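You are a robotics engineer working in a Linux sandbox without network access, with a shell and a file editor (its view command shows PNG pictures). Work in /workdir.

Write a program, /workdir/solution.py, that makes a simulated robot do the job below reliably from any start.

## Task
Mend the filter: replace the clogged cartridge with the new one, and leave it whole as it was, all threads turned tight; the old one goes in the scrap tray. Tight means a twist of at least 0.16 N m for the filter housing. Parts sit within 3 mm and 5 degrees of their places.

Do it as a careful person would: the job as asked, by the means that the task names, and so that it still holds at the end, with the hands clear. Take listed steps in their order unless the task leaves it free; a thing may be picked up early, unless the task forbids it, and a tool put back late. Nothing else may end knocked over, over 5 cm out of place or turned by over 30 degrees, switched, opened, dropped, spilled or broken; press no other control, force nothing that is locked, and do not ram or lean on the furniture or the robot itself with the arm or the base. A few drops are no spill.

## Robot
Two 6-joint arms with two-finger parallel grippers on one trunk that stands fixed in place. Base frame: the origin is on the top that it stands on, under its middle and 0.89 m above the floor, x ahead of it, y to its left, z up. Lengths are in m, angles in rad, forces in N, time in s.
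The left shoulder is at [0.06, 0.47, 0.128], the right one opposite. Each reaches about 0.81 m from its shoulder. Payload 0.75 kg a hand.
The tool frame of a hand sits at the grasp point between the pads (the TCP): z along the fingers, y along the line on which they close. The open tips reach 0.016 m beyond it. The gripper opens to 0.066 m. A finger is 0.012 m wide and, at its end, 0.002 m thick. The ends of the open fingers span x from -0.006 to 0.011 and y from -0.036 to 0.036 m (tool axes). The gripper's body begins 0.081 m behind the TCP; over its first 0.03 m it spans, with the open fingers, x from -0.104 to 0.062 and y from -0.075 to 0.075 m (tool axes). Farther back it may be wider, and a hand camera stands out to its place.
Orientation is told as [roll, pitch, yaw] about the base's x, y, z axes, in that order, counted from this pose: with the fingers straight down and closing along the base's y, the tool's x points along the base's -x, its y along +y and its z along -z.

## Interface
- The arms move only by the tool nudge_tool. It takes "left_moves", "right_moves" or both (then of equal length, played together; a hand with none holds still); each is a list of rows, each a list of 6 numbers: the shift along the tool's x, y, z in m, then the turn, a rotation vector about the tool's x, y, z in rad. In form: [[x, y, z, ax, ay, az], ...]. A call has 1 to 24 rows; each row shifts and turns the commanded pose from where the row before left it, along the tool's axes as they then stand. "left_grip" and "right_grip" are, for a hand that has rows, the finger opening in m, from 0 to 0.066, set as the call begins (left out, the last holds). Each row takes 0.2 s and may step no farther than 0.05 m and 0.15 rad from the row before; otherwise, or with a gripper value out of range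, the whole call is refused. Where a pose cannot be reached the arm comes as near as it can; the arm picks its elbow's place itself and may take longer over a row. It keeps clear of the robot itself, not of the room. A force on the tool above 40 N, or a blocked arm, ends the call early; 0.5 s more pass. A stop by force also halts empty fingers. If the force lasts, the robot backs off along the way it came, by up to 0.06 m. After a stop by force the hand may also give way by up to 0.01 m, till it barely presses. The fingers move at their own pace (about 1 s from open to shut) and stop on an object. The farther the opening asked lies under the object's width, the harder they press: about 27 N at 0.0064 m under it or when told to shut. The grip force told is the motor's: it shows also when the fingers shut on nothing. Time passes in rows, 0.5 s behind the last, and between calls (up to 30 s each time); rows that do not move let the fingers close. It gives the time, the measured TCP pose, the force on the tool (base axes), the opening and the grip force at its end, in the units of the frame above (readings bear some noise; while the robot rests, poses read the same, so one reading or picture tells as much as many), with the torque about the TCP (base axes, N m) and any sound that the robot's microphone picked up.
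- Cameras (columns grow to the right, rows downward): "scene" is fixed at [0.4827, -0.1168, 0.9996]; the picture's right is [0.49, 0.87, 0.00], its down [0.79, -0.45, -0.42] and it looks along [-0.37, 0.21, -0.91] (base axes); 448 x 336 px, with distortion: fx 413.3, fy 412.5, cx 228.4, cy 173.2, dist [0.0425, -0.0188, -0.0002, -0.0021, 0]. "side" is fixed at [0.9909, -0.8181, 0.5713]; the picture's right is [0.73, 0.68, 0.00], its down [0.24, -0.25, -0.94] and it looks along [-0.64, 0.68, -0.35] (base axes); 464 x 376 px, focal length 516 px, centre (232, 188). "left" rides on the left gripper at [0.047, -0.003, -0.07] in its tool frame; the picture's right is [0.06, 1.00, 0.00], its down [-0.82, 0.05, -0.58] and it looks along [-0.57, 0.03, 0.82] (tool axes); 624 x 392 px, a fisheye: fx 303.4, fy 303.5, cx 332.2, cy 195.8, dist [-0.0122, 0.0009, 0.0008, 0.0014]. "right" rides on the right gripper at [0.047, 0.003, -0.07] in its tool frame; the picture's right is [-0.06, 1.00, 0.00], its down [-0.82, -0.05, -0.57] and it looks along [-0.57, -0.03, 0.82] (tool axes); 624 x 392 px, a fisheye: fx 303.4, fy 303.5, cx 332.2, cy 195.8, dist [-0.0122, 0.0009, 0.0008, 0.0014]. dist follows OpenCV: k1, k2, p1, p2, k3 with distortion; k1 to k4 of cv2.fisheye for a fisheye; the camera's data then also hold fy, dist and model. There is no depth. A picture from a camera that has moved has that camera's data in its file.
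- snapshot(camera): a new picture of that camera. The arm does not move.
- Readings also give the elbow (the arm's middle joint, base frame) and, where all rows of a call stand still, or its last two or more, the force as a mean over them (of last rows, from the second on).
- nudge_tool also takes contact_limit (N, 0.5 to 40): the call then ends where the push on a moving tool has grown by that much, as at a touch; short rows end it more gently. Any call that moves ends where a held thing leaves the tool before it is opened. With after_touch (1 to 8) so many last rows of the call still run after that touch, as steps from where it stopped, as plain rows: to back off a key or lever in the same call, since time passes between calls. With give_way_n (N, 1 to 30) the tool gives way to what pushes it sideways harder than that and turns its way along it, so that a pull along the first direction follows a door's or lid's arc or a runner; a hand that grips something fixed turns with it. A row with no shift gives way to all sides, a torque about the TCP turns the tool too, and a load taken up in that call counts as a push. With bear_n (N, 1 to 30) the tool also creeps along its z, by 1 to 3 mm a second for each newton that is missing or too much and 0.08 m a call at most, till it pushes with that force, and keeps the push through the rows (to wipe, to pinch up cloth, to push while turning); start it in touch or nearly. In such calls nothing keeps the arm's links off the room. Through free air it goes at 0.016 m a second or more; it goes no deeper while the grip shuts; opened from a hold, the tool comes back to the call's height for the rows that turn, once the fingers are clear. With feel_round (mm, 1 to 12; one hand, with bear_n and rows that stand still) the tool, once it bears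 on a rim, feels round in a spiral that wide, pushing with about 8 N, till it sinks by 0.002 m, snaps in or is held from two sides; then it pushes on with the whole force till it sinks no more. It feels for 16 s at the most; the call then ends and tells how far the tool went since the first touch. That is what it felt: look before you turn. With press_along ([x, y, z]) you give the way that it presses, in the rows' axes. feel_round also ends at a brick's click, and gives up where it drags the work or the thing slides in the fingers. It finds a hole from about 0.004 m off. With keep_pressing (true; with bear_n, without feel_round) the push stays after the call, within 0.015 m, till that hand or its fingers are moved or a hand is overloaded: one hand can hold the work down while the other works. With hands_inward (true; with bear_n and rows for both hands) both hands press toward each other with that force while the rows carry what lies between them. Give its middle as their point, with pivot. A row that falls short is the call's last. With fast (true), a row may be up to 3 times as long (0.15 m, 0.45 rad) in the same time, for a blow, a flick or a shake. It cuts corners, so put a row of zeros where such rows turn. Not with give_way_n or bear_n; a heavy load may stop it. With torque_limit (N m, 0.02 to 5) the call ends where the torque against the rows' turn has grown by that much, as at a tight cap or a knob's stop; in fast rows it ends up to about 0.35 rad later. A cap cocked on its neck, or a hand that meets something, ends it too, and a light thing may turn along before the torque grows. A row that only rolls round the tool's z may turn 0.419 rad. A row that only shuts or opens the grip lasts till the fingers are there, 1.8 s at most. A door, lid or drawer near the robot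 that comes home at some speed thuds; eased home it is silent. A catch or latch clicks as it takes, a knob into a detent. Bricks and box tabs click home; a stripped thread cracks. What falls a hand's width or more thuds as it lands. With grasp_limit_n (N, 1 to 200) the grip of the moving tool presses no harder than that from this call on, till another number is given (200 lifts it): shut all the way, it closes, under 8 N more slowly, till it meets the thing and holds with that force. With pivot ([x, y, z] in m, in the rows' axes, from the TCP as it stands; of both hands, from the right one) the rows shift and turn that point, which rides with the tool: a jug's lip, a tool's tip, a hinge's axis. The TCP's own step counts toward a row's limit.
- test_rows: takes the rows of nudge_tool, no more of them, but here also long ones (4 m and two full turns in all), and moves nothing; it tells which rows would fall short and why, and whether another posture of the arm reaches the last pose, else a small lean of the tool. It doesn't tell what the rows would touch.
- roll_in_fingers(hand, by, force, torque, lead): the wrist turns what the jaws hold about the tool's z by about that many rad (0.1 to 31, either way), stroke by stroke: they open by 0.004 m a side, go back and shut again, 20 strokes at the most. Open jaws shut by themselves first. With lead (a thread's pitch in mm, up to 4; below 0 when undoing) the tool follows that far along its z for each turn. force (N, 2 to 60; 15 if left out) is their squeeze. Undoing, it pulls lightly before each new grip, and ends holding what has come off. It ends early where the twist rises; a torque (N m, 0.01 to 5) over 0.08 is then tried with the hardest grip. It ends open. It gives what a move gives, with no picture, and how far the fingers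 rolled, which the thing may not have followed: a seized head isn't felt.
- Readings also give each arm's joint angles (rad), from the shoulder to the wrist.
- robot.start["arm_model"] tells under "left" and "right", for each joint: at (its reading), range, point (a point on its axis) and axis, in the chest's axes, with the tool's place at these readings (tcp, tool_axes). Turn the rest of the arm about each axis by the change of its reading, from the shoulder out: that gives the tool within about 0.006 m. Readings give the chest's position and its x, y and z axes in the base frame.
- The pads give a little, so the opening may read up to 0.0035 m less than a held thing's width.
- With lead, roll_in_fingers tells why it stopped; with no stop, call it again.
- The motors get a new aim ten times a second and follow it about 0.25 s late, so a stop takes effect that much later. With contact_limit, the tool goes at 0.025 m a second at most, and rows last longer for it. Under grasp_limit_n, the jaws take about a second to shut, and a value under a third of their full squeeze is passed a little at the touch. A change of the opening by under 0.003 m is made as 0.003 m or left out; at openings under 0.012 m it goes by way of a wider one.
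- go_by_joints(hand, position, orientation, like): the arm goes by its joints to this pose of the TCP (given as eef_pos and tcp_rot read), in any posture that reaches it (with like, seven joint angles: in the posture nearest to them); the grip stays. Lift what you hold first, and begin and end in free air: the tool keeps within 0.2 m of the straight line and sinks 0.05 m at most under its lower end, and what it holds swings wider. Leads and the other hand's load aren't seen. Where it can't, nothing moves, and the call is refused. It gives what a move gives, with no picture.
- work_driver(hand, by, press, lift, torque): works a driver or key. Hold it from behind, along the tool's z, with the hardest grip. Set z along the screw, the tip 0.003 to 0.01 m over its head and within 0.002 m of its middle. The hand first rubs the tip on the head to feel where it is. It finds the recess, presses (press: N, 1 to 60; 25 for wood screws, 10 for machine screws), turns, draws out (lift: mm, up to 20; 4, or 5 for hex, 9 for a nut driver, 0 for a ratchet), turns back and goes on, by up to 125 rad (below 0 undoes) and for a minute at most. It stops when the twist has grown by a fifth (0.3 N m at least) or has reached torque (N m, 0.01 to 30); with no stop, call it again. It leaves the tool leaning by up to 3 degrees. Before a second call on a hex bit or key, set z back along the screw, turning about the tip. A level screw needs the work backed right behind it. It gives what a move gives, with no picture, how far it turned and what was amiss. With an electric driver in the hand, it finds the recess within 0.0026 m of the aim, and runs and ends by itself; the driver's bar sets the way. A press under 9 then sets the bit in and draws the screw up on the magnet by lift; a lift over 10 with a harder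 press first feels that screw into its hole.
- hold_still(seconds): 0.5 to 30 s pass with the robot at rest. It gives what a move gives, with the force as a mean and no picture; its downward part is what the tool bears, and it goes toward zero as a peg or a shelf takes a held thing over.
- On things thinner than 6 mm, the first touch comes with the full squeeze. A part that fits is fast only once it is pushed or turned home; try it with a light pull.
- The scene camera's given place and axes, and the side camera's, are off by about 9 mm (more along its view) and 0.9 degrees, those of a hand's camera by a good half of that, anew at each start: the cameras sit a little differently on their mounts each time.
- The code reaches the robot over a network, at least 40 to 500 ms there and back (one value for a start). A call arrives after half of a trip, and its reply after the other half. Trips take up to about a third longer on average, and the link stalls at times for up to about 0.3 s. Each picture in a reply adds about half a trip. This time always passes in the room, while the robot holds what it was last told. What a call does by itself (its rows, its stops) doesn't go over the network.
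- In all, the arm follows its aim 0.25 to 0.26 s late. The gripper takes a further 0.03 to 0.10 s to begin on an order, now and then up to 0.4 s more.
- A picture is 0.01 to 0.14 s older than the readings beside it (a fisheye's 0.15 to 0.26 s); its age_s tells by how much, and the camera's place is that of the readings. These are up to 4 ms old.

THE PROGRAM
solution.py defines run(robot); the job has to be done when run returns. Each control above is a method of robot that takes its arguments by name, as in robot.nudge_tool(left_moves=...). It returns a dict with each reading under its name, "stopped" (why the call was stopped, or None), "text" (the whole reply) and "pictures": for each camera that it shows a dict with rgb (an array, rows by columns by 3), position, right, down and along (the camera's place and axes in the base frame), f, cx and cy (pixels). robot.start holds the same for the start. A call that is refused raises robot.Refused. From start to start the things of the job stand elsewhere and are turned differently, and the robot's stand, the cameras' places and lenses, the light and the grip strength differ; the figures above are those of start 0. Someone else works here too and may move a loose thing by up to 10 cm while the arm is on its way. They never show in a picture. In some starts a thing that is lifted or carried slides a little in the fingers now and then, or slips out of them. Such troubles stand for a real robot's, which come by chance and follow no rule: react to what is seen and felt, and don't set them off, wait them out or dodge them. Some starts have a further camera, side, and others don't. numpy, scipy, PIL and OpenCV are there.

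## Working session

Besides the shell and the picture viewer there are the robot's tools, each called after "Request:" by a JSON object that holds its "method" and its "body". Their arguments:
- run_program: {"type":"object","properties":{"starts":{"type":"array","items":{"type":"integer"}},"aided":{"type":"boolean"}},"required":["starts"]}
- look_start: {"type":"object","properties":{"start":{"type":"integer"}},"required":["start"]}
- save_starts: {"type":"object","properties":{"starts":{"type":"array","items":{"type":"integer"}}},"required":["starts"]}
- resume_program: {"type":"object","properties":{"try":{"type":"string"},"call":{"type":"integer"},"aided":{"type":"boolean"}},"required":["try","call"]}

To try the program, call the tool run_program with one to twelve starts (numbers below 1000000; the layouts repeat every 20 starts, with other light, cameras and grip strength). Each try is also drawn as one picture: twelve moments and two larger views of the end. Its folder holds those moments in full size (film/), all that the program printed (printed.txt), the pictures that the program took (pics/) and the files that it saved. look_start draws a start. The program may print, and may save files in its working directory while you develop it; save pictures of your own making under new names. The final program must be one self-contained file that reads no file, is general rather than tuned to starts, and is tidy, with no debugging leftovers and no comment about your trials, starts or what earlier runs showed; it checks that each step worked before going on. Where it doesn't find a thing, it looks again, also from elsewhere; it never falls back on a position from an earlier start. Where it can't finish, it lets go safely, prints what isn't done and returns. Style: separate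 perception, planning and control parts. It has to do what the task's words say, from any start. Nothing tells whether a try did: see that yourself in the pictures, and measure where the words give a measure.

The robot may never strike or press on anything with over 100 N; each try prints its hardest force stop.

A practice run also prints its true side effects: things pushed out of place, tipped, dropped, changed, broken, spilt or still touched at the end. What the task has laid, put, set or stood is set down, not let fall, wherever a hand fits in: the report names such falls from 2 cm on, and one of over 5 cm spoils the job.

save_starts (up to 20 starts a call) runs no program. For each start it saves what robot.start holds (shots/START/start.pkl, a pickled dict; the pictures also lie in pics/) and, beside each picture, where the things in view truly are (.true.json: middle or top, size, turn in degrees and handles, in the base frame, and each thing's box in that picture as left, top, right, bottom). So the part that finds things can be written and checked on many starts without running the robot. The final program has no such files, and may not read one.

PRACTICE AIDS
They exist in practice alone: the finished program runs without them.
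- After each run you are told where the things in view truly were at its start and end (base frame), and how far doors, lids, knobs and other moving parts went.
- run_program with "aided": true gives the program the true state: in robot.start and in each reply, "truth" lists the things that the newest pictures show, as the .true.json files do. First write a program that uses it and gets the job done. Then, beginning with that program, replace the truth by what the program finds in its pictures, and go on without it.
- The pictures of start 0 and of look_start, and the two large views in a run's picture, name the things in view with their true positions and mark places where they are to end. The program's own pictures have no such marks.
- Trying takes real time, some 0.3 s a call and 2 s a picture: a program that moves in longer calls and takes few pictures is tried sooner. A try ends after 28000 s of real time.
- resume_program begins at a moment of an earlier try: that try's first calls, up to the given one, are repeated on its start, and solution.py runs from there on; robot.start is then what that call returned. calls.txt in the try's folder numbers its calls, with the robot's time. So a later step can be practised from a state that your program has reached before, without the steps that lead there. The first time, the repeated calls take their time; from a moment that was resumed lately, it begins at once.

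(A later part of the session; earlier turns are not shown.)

Request:
{"method": "run_program", "body": {"starts": [2,3,4,5,8,10], "aided": true}}

```text
start 2: the program ran to its end; ended at 667 s after 272 calls; force stops 0; side effects: none; picture: runs/026_start2/film.png
truly, at the start (base frame, m): water filter base middle [0.187, -0.016, 0.098], turned -121.0 degrees; new cartridge middle [0.153, -0.269, 0.057], turned -86.0 degrees; filter housing middle [0.211, 0.023, 0.093], turned -121.0 degrees; scrap top [0.196, 0.263, 0.004], turned -63.0 degrees; water filter leaflet middle [0.471, -0.077, 0.133], turned -79.0 degrees; scrap tray middle [0.196, 0.263, 0.015], turned -63.0 degrees; blue saucer tray middle [0.191, -0.266, 0.006], turned -86.0 degrees
truly, at the end (base frame, m): water filter base middle [0.187, -0.016, 0.098], turned -121.0 degrees; new cartridge middle [0.153, -0.269, 0.057], turned -86.0 degrees; filter housing middle [0.023, 0.198, 0.031], turned -49.0 degrees; clogged cartridge middle [0.211, 0.023, 0.078], turned -121.0 degrees; scrap top [0.199, 0.266, 0.004], turned -62.0 degrees; scrap tray middle [0.199, 0.266, 0.015], turned -62.0 degrees; blue saucer tray middle [0.191, -0.266, 0.006], turned -86.0 degrees
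trouble at call 111 tipped over for practice
trouble at call 124 the housing is lost from view as the hand comes near
trouble at call 136 the housing is lost from view as the hand comes near
trouble at call 148 the housing is lost from view as the hand comes near
trouble at call 160 the housing can't be found
trouble at call 244 the housing is lost from view as the hand comes near
trouble at call 256 the housing is lost from view as the hand comes near
trouble at call 268 the housing is lost from view as the hand comes near
Stopped: the housing is lost from view as the hand comes near. Not done: take the housing off; put the clogged cartridge in the scrap tray; fit the new cartridge; put the housing back; turn the housing tight.
calls 272 pics 60 t 667.4

start 3: the program ran to its end; ended at 834 s after 351 calls; force stops 1, the hardest at 40 N; side effects: wf scrap tipped; wf scrap was pushed out of place; picture: runs/026_start3/film.png
truly, at the start (base frame, m): water filter base middle [0.266, -0.043, 0.098], turned -78.0 degrees; new cartridge middle [0.08, -0.284, 0.057], turned -119.0 degrees; filter housing middle [0.257, 0.002, 0.093], turned -78.0 degrees; scrap top [0.081, 0.223, 0.004], turned -70.0 degrees; water filter leaflet middle [0.494, -0.124, 0.133], turned -94.0 degrees; blue saucer tray middle [0.113, -0.303, 0.006], turned -119.0 degrees; scrap tray middle [0.081, 0.223, 0.015], turned -70.0 degrees
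truly, at the end (base frame, m): water filter base middle [0.266, -0.043, 0.098], turned -78.0 degrees; new cartridge middle [0.08, -0.284, 0.057], turned -119.0 degrees; filter housing middle [0.247, 0.173, 0.068], turned 34.0 degrees; scrap top [-0.021, 0.175, 0.037], turned 163.0 degrees; blue saucer tray middle [0.113, -0.303, 0.006], turned -119.0 degrees; water filter leaflet middle [0.494, -0.124, 0.133], turned -94.0 degrees
trouble at call 104 tipped over for practice
trouble at call 121 the housing can't be found
trouble at call 205 tipped over for practice
trouble at call 222 the clogged cartridge can't be found
trouble at call 266 the clogged cartridge is lost from view as the hand comes near
trouble at call 283 the clogged cartridge is lost from view as the hand comes near
trouble at call 296 the left arm was stopped: stopped in row 10 (left hand): the force on the tool passed its limit at 40 N (the readings are from after the stop); the commanded pose is now the measured one
trouble at call 302 the clogged cartridge is lost from view as the hand comes near
trouble at call 316 the clogged cartridge can't be found
trouble at call 347 a place is out of reach
Stopped: a place is out of reach. Not done: put the clogged cartridge in the scrap tray; fit the new cartridge; put the housing back; turn the housing tight.
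calls 351 pics 74 t 833.8

start 4: the program ran to its end; ended at 1290 s after 447 calls; force stops 0; side effects: none; picture: runs/026_start4/film.png
truly, at the start (base frame, m): water filter base middle [0.171, -0.019, 0.098], turned -74.0 degrees; new cartridge middle [0.043, -0.297, 0.057], turned -80.0 degrees; filter housing middle [0.158, 0.026, 0.093], turned -74.0 degrees; scrap top [0.044, 0.25, 0.004], turned -71.0 degrees; water filter leaflet middle [0.452, -0.06, 0.133], turned -72.0 degrees; blue saucer tray middle [0.08, -0.291, 0.006], turned -80.0 degrees; scrap tray middle [0.044, 0.25, 0.015], turned -71.0 degrees
truly, at the end (base frame, m): water filter base middle [0.171, -0.019, 0.098], turned -74.0 degrees; new cartridge middle [0.043, -0.297, 0.057], turned -80.0 degrees; filter housing middle [0.239, 0.196, 0.068], turned -23.0 degrees; clogged cartridge middle [0.079, 0.259, 0.057], turned -92.0 degrees; scrap top [0.062, 0.254, 0.004], turned -71.0 degrees; blue saucer tray middle [0.08, -0.291, 0.006], turned -80.0 degrees; scrap tray middle [0.062, 0.254, 0.015], turned -71.0 degrees
trouble at call 107 tipped over for practice
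trouble at call 124 the housing can't be found
trouble at call 200 tipped over for practice
trouble at call 217 the clogged cartridge can't be found
trouble at call 261 the clogged cartridge can't be found
trouble at call 301 the clogged cartridge can't be found
trouble at call 342 the clogged cartridge can't be found
trouble at call 383 the clogged cartridge can't be found
Traceback (most recent call last):
  File "solution.py", line 1318, in run
    trouble = job.attempt(step)
  File "solution.py", line 1026, in attempt
    return step()
  File "solution.py", line 1429, in _end
    def _end(s): raise SystemError("enough")
                 ^^^^^^^^^^^^^^^^^^^^^^^^^^^
SystemError: enough
calls 447 pics 68 t 1289.5

start 5: the program ran to its end; ended at 1197 s after 442 calls; force stops 0; side effects: none; picture: runs/026_start5/film.png
truly, at the start (base frame, m): water filter base middle [0.178, -0.013, 0.098], turned -123.0 degrees; new cartridge middle [0.034, -0.246, 0.057], turned -85.0 degrees; filter housing middle [0.203, 0.026, 0.093], turned -123.0 degrees; scrap top [0.128, 0.257, 0.004], turned -61.0 degrees; water filter leaflet middle [0.463, -0.021, 0.133], turned -91.0 degrees; scrap tray middle [0.128, 0.257, 0.015], turned -61.0 degrees; blue saucer tray middle [0.072, -0.243, 0.006], turned -85.0 degrees
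truly, at the end (base frame, m): water filter base middle [0.178, -0.013, 0.098], turned -123.0 degrees; new cartridge middle [0.034, -0.246, 0.057], turned -85.0 degrees; filter housing middle [0.276, 0.146, 0.068], turned 121.0 degrees; clogged cartridge middle [0.12, 0.259, 0.057], turned 125.0 degrees; scrap top [0.128, 0.261, 0.004], turned -60.0 degrees; scrap tray middle [0.128, 0.261, 0.015], turned -60.0 degrees; blue saucer tray middle [0.072, -0.243, 0.006], turned -85.0 degrees
trouble at call 102 tipped over for practice
trouble at call 118 the housing can't be found
trouble at call 170 a place is out of reach
trouble at call 184 the housing can't be found
trouble at call 254 the housing can't be found
trouble at call 290 the housing can't be found
trouble at call 362 tipped over for practice
trouble at call 379 the clogged cartridge can't be found
Traceback (most recent call last):
  File "solution.py", line 1318, in run
    trouble = job.attempt(step)
  File "solution.py", line 1026, in attempt
    return step()
  File "solution.py", line 1429, in _end
    def _end(s): raise SystemError("enough")
                 ^^^^^^^^^^^^^^^^^^^^^^^^^^^
SystemError: enough
calls 442 pics 89 t 1196.6

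start 8: the program ran to its end; ended at 384 s after 188 calls; force stops 0; side effects: none; picture: runs/026_start8/film.png
truly, at the start (base frame, m): water filter base middle [0.262, -0.024, 0.098], turned -82.0 degrees; new cartridge middle [0.155, -0.275, 0.057], turned -120.0 degrees; filter housing middle [0.255, 0.022, 0.093], turned -82.0 degrees; scrap top [0.171, 0.239, 0.004], turned -92.0 degrees; water filter leaflet middle [0.492, -0.077, 0.133], turned -88.0 degrees; blue saucer tray middle [0.188, -0.294, 0.006], turned -120.0 degrees; scrap tray middle [0.171, 0.239, 0.015], turned -92.0 degrees
truly, at the end (base frame, m): water filter base middle [0.262, -0.024, 0.098], turned -82.0 degrees; new cartridge middle [0.155, -0.275, 0.057], turned -120.0 degrees; filter housing middle [0.143, 0.054, 0.031], turned 154.0 degrees; clogged cartridge middle [0.255, 0.022, 0.078], turned -82.0 degrees; scrap top [0.172, 0.24, 0.004], turned -92.0 degrees; scrap tray middle [0.172, 0.24, 0.015], turned -92.0 degrees; blue saucer tray middle [0.188, -0.294, 0.006], turned -120.0 degrees
trouble at call 114 tipped over for practice
trouble at call 127 the housing is lost from view as the hand comes near
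trouble at call 135 the housing is lost from view as the hand comes near
trouble at call 145 the housing is lost from view as the hand comes near
trouble at call 153 the housing is lost from view as the hand comes near
trouble at call 163 the housing is lost from view as the hand comes near
trouble at call 173 the housing is lost from view as the hand comes near
trouble at call 184 the left arm was stopped: out of reach
Stopped: the left arm was stopped: out of reach. Not done: take the housing off; put the clogged cartridge in the scrap tray; fit the new cartridge; put the housing back; turn the housing tight.
calls 188 pics 40 t 383.9

start 10: the program ran to its end; ended at 1042 s after 405 calls; force stops 0; side effects: wf scrap was pushed out of place; picture: runs/026_start10/film.png
truly, at the start (base frame, m): water filter base middle [0.184, 0.032, 0.098], turned 106.0 degrees; new cartridge middle [0.161, 0.271, 0.057], turned 97.0 degrees; filter housing middle [0.197, -0.012, 0.093], turned 106.0 degrees; scrap top [0.058, -0.241, 0.004], turned 100.0 degrees; blue saucer tray middle [0.123, 0.266, 0.006], turned 97.0 degrees; scrap tray middle [0.058, -0.241, 0.015], turned 100.0 degrees
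truly, at the end (base frame, m): water filter base middle [0.184, 0.032, 0.098], turned 106.0 degrees; new cartridge middle [0.161, 0.271, 0.057], turned 97.0 degrees; filter housing middle [0.221, -0.128, 0.068], turned -13.0 degrees; clogged cartridge middle [0.052, -0.225, 0.025], turned -91.0 degrees; scrap top [0.045, -0.263, 0.004], turned 1.0 degrees; scrap tray middle [0.045, -0.263, 0.015], turned 1.0 degrees; water filter leaflet middle [-0.184, 0.008, 0.133], turned 82.0 degrees; blue saucer tray middle [0.123, 0.266, 0.006], turned 97.0 degrees
trouble at call 119 tipped over for practice
trouble at call 136 the housing can't be found
trouble at call 218 tipped over for practice
trouble at call 235 the clogged cartridge can't be found
trouble at call 278 the clogged cartridge is lost from view as the hand comes near
trouble at call 294 the clogged cartridge is lost from view as the hand comes near
trouble at call 308 the clogged cartridge can't be found
trouble at call 342 the clogged cartridge lies where the hand can't get at it
trouble at call 357 the clogged cartridge can't be found
trouble at call 401 the clogged cartridge can't be found
Stopped: the clogged cartridge can't be found. Not done: put the clogged cartridge in the scrap tray; fit the new cartridge; put the housing back; turn the housing tight.
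calls 405 pics 80 t 1041.4
```

```bash
cd /workdir && for s in 2 8; do echo "--- $s"; sed -n '/tipping/,$p' runs/026_start$s/trace.txt | grep -E "STOP|SLIP|TROUBLE|lying |take/grip|release/grip| fit " | cut -c1-200 | head -32; done
```

```text
--- 2
!!!!! TROUBLE tipped over for practice
#112 t192 l let_go/release/grip n1 0.066  p [112.8, 112.8, 141.5] gap 65.9 Fz -1.6 Tz 0.08  
   pic21 fit housing r0.04 sup 0.17 top [165.0, 110.4, 132.8] d [52.1, -2.6, -18.2] ax [-2.9 -3.3] T [0.023, 0.198, 0.031] tilt 90 yaw -49.0 err [142.0, -87.6, 33.8]
   pic21 fit housing r0.14 sup 0.42 top [34.4, 40.2, 146.3] d [-78.5, -72.8, -4.7] ax [ 1.4 -0.5] T [0.023, 0.198, 0.031] tilt 90 yaw -49.0 err [11.4, -157.8, 47.3]
   pic22 fit housing r0.04 sup 0.18 top [164.2, 137.7, 133.1] d [51.3, 24.8, -17.9] ax [-3.5  0.3] T [0.023, 0.198, 0.031] tilt 90 yaw -49.0 err [141.2, -60.3, 34.1]
   pic22 fit housing r0.14 sup 0.46 top [35.1, 79.2, 166.2] d [-77.8, -33.7, 15.2] ax [2.7 3.9] T [0.023, 0.198, 0.031] tilt 90 yaw -49.0 err [12.1, -118.8, 67.2]
   pic23 fit housing r0.025 sup 0.30 top [17.4, 46.6, 155.9] d [-17.7, -32.6, -10.3] ax [-1.3 -0.9] T [0.023, 0.198, 0.031] tilt 90 yaw -49.0 err [-5.6, -151.4, 56.9]
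!!!!! TROUBLE the housing is lost from view as the hand comes near
   pic24 fit housing r0.04 sup 0.37 top [5.0, 35.5, 162.1] d [-30.1, -43.7, -4.0] ax [-3.2 -0.8] T [0.023, 0.198, 0.031] tilt 90 yaw -49.0 err [-18.0, -162.5, 63.1]
   pic24 fit housing r0.14 sup 0.37 top [16.7, 45.5, 167.1] d [-18.4, -33.7, 0.9] ax [-0.3  2.4] T [0.023, 0.198, 0.031] tilt 90 yaw -49.0 err [-6.3, -152.5, 68.1]
   pic25 fit housing r0.04 sup 0.35 top [20.6, 81.0, 174.3] d [-14.5, 1.8, 8.1] ax [-1.3  3.7] T [0.023, 0.198, 0.031] tilt 90 yaw -49.0 err [-2.4, -117.0, 75.3]
   pic25 fit housing r0.14 sup 0.37 top [20.6, 80.6, 174.2] d [-14.5, 1.4, 8.0] ax [-1.4  3. ] T [0.023, 0.198, 0.031] tilt 90 yaw -49.0 err [-2.4, -117.4, 75.2]
   pic26 fit housing r0.04 sup 0.47 top [49.5, 61.4, 182.3] d [14.4, -17.8, 16.1] ax [0.9 4.4] T [0.023, 0.198, 0.031] tilt 90 yaw -49.0 err [26.5, -136.6, 83.3]
   pic27 fit housing r0.025 sup 0.33 top [22.7, 46.9, 174.2] d [-26.8, -14.5, -8.1] ax [-0.5  0.8] T [0.023, 0.198, 0.031] tilt 90 yaw -49.0 err [-0.3, -151.1, 75.2]
!!!!! TROUBLE the housing is lost from view as the hand comes near
   pic28 fit housing r0.04 sup 0.33 top [20.8, 40.0, 172.1] d [-28.7, -21.4, -10.2] ax [-2.9 -3.5] T [0.023, 0.198, 0.031] tilt 90 yaw -49.0 err [-2.2, -158.0, 73.1]
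   pic28 fit housing r0.14 sup 0.35 top [20.7, 40.0, 170.0] d [-28.8, -21.4, -12.3] ax [0.7 0.1] T [0.023, 0.198, 0.031] tilt 90 yaw -49.0 err [-2.3, -158.0, 71.0]
   pic29 fit housing r0.04 sup 0.36 top [22.9, 71.2, 178.1] d [-26.6, 9.8, -4.2] ax [-1.2 -6.7] T [0.023, 0.198, 0.031] tilt 90 yaw -49.0 err [-0.1, -126.8, 79.1]
   pic29 fit housing r0.14 sup 0.35 top [22.9, 70.9, 177.5] d [-26.6, 9.5, -4.8] ax [-1.2 -7. ] T [0.023, 0.198, 0.031] tilt 90 yaw -49.0 err [-0.1, -127.1, 78.5]
   pic30 fit housing r0.04 sup 0.53 top [55.5, 58.2, 186.3] d [6.0, -3.2, 4.0] ax [2.1 5. ] T [0.023, 0.198, 0.031] tilt 90 yaw -49.0 err [32.5, -139.8, 87.3]
   pic31 fit housing r0.025 sup 0.33 top [27.5, 49.3, 180.3] d [-28.0, -8.9, -6.0] ax [-2.3 -2. ] T [0.023, 0.198, 0.031] tilt 90 yaw -49.0 err [4.5, -148.7, 81.3]
!!!!! TROUBLE the housing is lost from view as the hand comes near
   pic32 fit housing r0.04 sup 0.37 top [23.1, 39.7, 174.6] d [-32.4, -18.5, -11.7] ax [-1.5 -3.9] T [0.023, 0.198, 0.031] tilt 90 yaw -49.0 err [0.1, -158.3, 75.6]
   pic32 fit housing r0.14 sup 0.37 top [23.1, 39.7, 174.6] d [-32.4, -18.5, -11.7] ax [-1.5 -3.9] T [0.023, 0.198, 0.031] tilt 90 yaw -49.0 err [0.1, -158.3, 75.6]
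   pic33 fit housing r0.04 sup 0.42 top [25.2, 74.6, 176.1] d [-30.3, 16.4, -10.2] ax [-0.8  6.6] T [0.023, 0.198, 0.031] tilt 90 yaw -49.0 err [2.2, -123.4, 77.1]
   pic33 fit housing r0.14 sup 0.34 top [25.1, 72.4, 182.2] d [-30.4, 14.2, -4.1] ax [-0.8 -2.7] T [0.023, 0.198, 0.031] tilt 90 yaw -49.0 err [2.1, -125.6, 83.2]
   pic34 fit housing r0.04 sup 0.41 top [59.6, 60.4, 195.0] d [4.0, 2.2, 8.7] ax [0.7 0.5] T [0.023, 0.198, 0.031] tilt 90 yaw -49.0 err [36.6, -137.6, 96.0]
   pic34 fit housing r0.14 sup 0.41 top [59.6, 60.4, 195.0] d [4.0, 2.2, 8.7] ax [0.7 0.5] T [0.023, 0.198, 0.031] tilt 90 yaw -49.0 err [36.6, -137.6, 96.0]
   pic35 fit housing r0.04 sup 0.32 top [27.7, 23.0, 178.4] d [-27.8, -35.2, -7.9] ax [ 2.  -4.8] T [0.023, 0.198, 0.031] tilt 90 yaw -49.0 err [4.7, -175.0, 79.4]
   pic35 fit housing r0.14 sup 0.31 top [27.7, 23.0, 178.2] d [-27.8, -35.2, -8.1] ax [ 2.  -4.8] T [0.023, 0.198, 0.031] tilt 90 yaw -49.0 err [4.7, -175.0, 79.2]
!!!!! TROUBLE the housing can't be found
   pic36 lying housing sup 0.33 flipped 0.12 top [-16.9, 156.3, 41.6] axis [-0.86 -0.5   0.02] ([0.023, 0.198, 0.031], 90, 'err', [18.8, -7.5, 8.9])
--- 8
!!!!! TROUBLE tipped over for practice
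#115 t233 l let_go/release/grip n1 0.066  p [123.1, 89.8, 141.6] gap 66.1 Fz -1.6 Tz -0.10  
   pic21 fit housing r0.04 sup 0.22 top [171.7, 95.3, 143.1] d [48.5, 5.3, -7.9] ax [-0.  -0.3] T [0.143, 0.054, 0.031] tilt 90 yaw 154.0 err [28.7, 41.3, 44.1]
   pic21 fit housing r0.14 sup 0.41 top [43.6, 56.6, 169.8] d [-79.5, -33.3, 18.8] ax [-1.6 -0.8] T [0.143, 0.054, 0.031] tilt 90 yaw 154.0 err [-99.4, 2.6, 70.8]
   pic22 fit housing r0.04 sup 0.21 top [162.6, 112.9, 146.5] d [39.4, 23.0, -4.5] ax [1.5 1.7] T [0.143, 0.054, 0.031] tilt 90 yaw 154.0 err [19.6, 58.9, 47.5]
   pic22 fit housing r0.14 sup 0.48 top [37.9, 78.1, 164.7] d [-85.2, -11.8, 13.7] ax [-1.4  3.7] T [0.143, 0.054, 0.031] tilt 90 yaw 154.0 err [-105.1, 24.1, 65.7]
   pic23 fit housing r0.025 sup 0.33 top [21.7, 51.8, 154.1] d [-16.2, -26.3, -10.7] ax [-1.3 -2.2] T [0.143, 0.054, 0.031] tilt 90 yaw 154.0 err [-121.3, -2.2, 55.1]
!!!!! TROUBLE the housing is lost from view as the hand comes near
   pic24 fit housing r0.04 sup 0.45 top [21.3, 53.5, 169.4] d [-16.6, -24.6, 4.7] ax [-1.5 -0.4] T [0.143, 0.054, 0.031] tilt 90 yaw 154.0 err [-121.7, -0.5, 70.4]
   pic24 fit housing r0.14 sup 0.46 top [22.0, 62.3, 184.6] d [-15.9, -15.8, 19.9] ax [-0.5  1.7] T [0.143, 0.054, 0.031] tilt 90 yaw 154.0 err [-121.0, 8.3, 85.6]
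   pic25 fit housing r0.025 sup 0.33 top [18.3, 56.0, 176.0] d [-3.7, -6.3, -8.6] ax [-2.2 -1. ] T [0.143, 0.054, 0.031] tilt 90 yaw 154.0 err [-124.7, 2.0, 77.0]
!!!!! TROUBLE the housing is lost from view as the hand comes near
   pic26 fit housing r0.04 sup 0.37 top [16.9, 47.7, 175.6] d [-5.1, -14.7, -9.0] ax [-2.8 -2.8] T [0.143, 0.054, 0.031] tilt 90 yaw 154.0 err [-126.1, -6.3, 76.6]
   pic26 fit housing r0.14 sup 0.37 top [16.5, 46.8, 174.2] d [-5.5, -15.5, -10.3] ax [-3.6 -4.2] T [0.143, 0.054, 0.031] tilt 90 yaw 154.0 err [-126.5, -7.2, 75.2]
   pic27 fit housing r0.04 sup 0.50 top [18.5, 82.5, 175.9] d [-3.6, 20.1, -8.7] ax [-1.4  9.4] T [0.143, 0.054, 0.031] tilt 90 yaw 154.0 err [-124.5, 28.5, 76.9]
   pic28 fit housing r0.025 sup 0.41 top [15.4, 59.0, 161.8] d [-3.1, -23.5, -14.0] ax [-1.1  1.9] T [0.143, 0.054, 0.031] tilt 90 yaw 154.0 err [-127.6, 5.0, 62.8]
!!!!! TROUBLE the housing is lost from view as the hand comes near
   pic29 fit housing r0.04 sup 0.46 top [15.7, 59.7, 174.5] d [-2.8, -22.8, -1.4] ax [0.5 0.5] T [0.143, 0.054, 0.031] tilt 90 yaw 154.0 err [-127.3, 5.7, 75.5]
   pic30 fit housing r0.025 sup 0.34 top [16.1, 44.7, 158.7] d [0.5, -15.0, -15.8] ax [-0.4 -2.7] T [0.143, 0.054, 0.031] tilt 90 yaw 154.0 err [-126.9, -9.3, 59.7]
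!!!!! TROUBLE the housing is lost from view as the hand comes near
   pic31 fit housing r0.04 sup 0.38 top [16.7, 54.0, 193.2] d [1.0, -5.8, 18.7] ax [0.9 0.7] T [0.143, 0.054, 0.031] tilt 90 yaw 154.0 err [-126.3, -0.0, 94.2]
   pic31 fit housing r0.14 sup 0.38 top [16.7, 54.0, 193.2] d [1.0, -5.8, 18.7] ax [0.9 0.7] T [0.143, 0.054, 0.031] tilt 90 yaw 154.0 err [-126.3, -0.0, 94.2]
   pic32 fit housing r0.04 sup 0.47 top [17.0, 66.2, 162.3] d [1.3, 6.5, -12.2] ax [-2.  -0.3] T [0.143, 0.054, 0.031] tilt 90 yaw 154.0 err [-126.0, 12.2, 63.3]
   pic33 fit housing r0.025 sup 0.30 top [15.8, 43.7, 146.2] d [-1.2, -22.5, -16.1] ax [ 3.3 -2.5] T [0.143, 0.054, 0.031] tilt 90 yaw 154.0 err [-127.2, -10.3, 47.2]
!!!!! TROUBLE the housing is lost from view as the hand comes near
   pic34 fit housing r0.04 sup 0.40 top [15.5, 52.5, 175.7] d [-1.4, -13.7, 13.4] ax [-2.3  6.8] T [0.143, 0.054, 0.031] tilt 90 yaw 154.0 err [-127.5, -1.5, 76.7]
   pic34 fit housing r0.14 sup 0.34 top [4.7, 47.1, 179.8] d [-12.3, -19.1, 17.4] ax [-3.5  2.5] T [0.143, 0.054, 0.031] tilt 90 yaw 154.0 err [-138.3, -6.9, 80.8]
   pic35 fit housing r0.04 sup 0.46 top [17.4, 69.5, 163.1] d [0.4, 3.3, 0.7] ax [-2.7  1. ] T [0.143, 0.054, 0.031] tilt 90 yaw 154.0 err [-125.6, 15.5, 64.1]
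   pic36 fit housing r0.025 sup 0.30 top [15.3, 43.7, 145.1] d [-2.1, -25.8, -18.0] ax [-1.6 -4.3] T [0.143, 0.054, 0.031] tilt 90 yaw 154.0 err [-127.7, -10.3, 46.1]
!!!!! TROUBLE the housing is lost from view as the hand comes near
   pic37 fit housing r0.04 sup 0.44 top [15.8, 49.5, 168.4] d [-1.6, -20.0, 5.3] ax [-1.5 -0.2] T [0.143, 0.054, 0.031] tilt 90 yaw 154.0 err [-127.2, -4.5, 69.4]
   pic37 fit housing r0.14 sup 0.44 top [15.8, 49.5, 168.4] d [-1.6, -20.0, 5.3] ax [-1.5 -0.2] T [0.143, 0.054, 0.031] tilt 90 yaw 154.0 err [-127.2, -4.5, 69.4]
```

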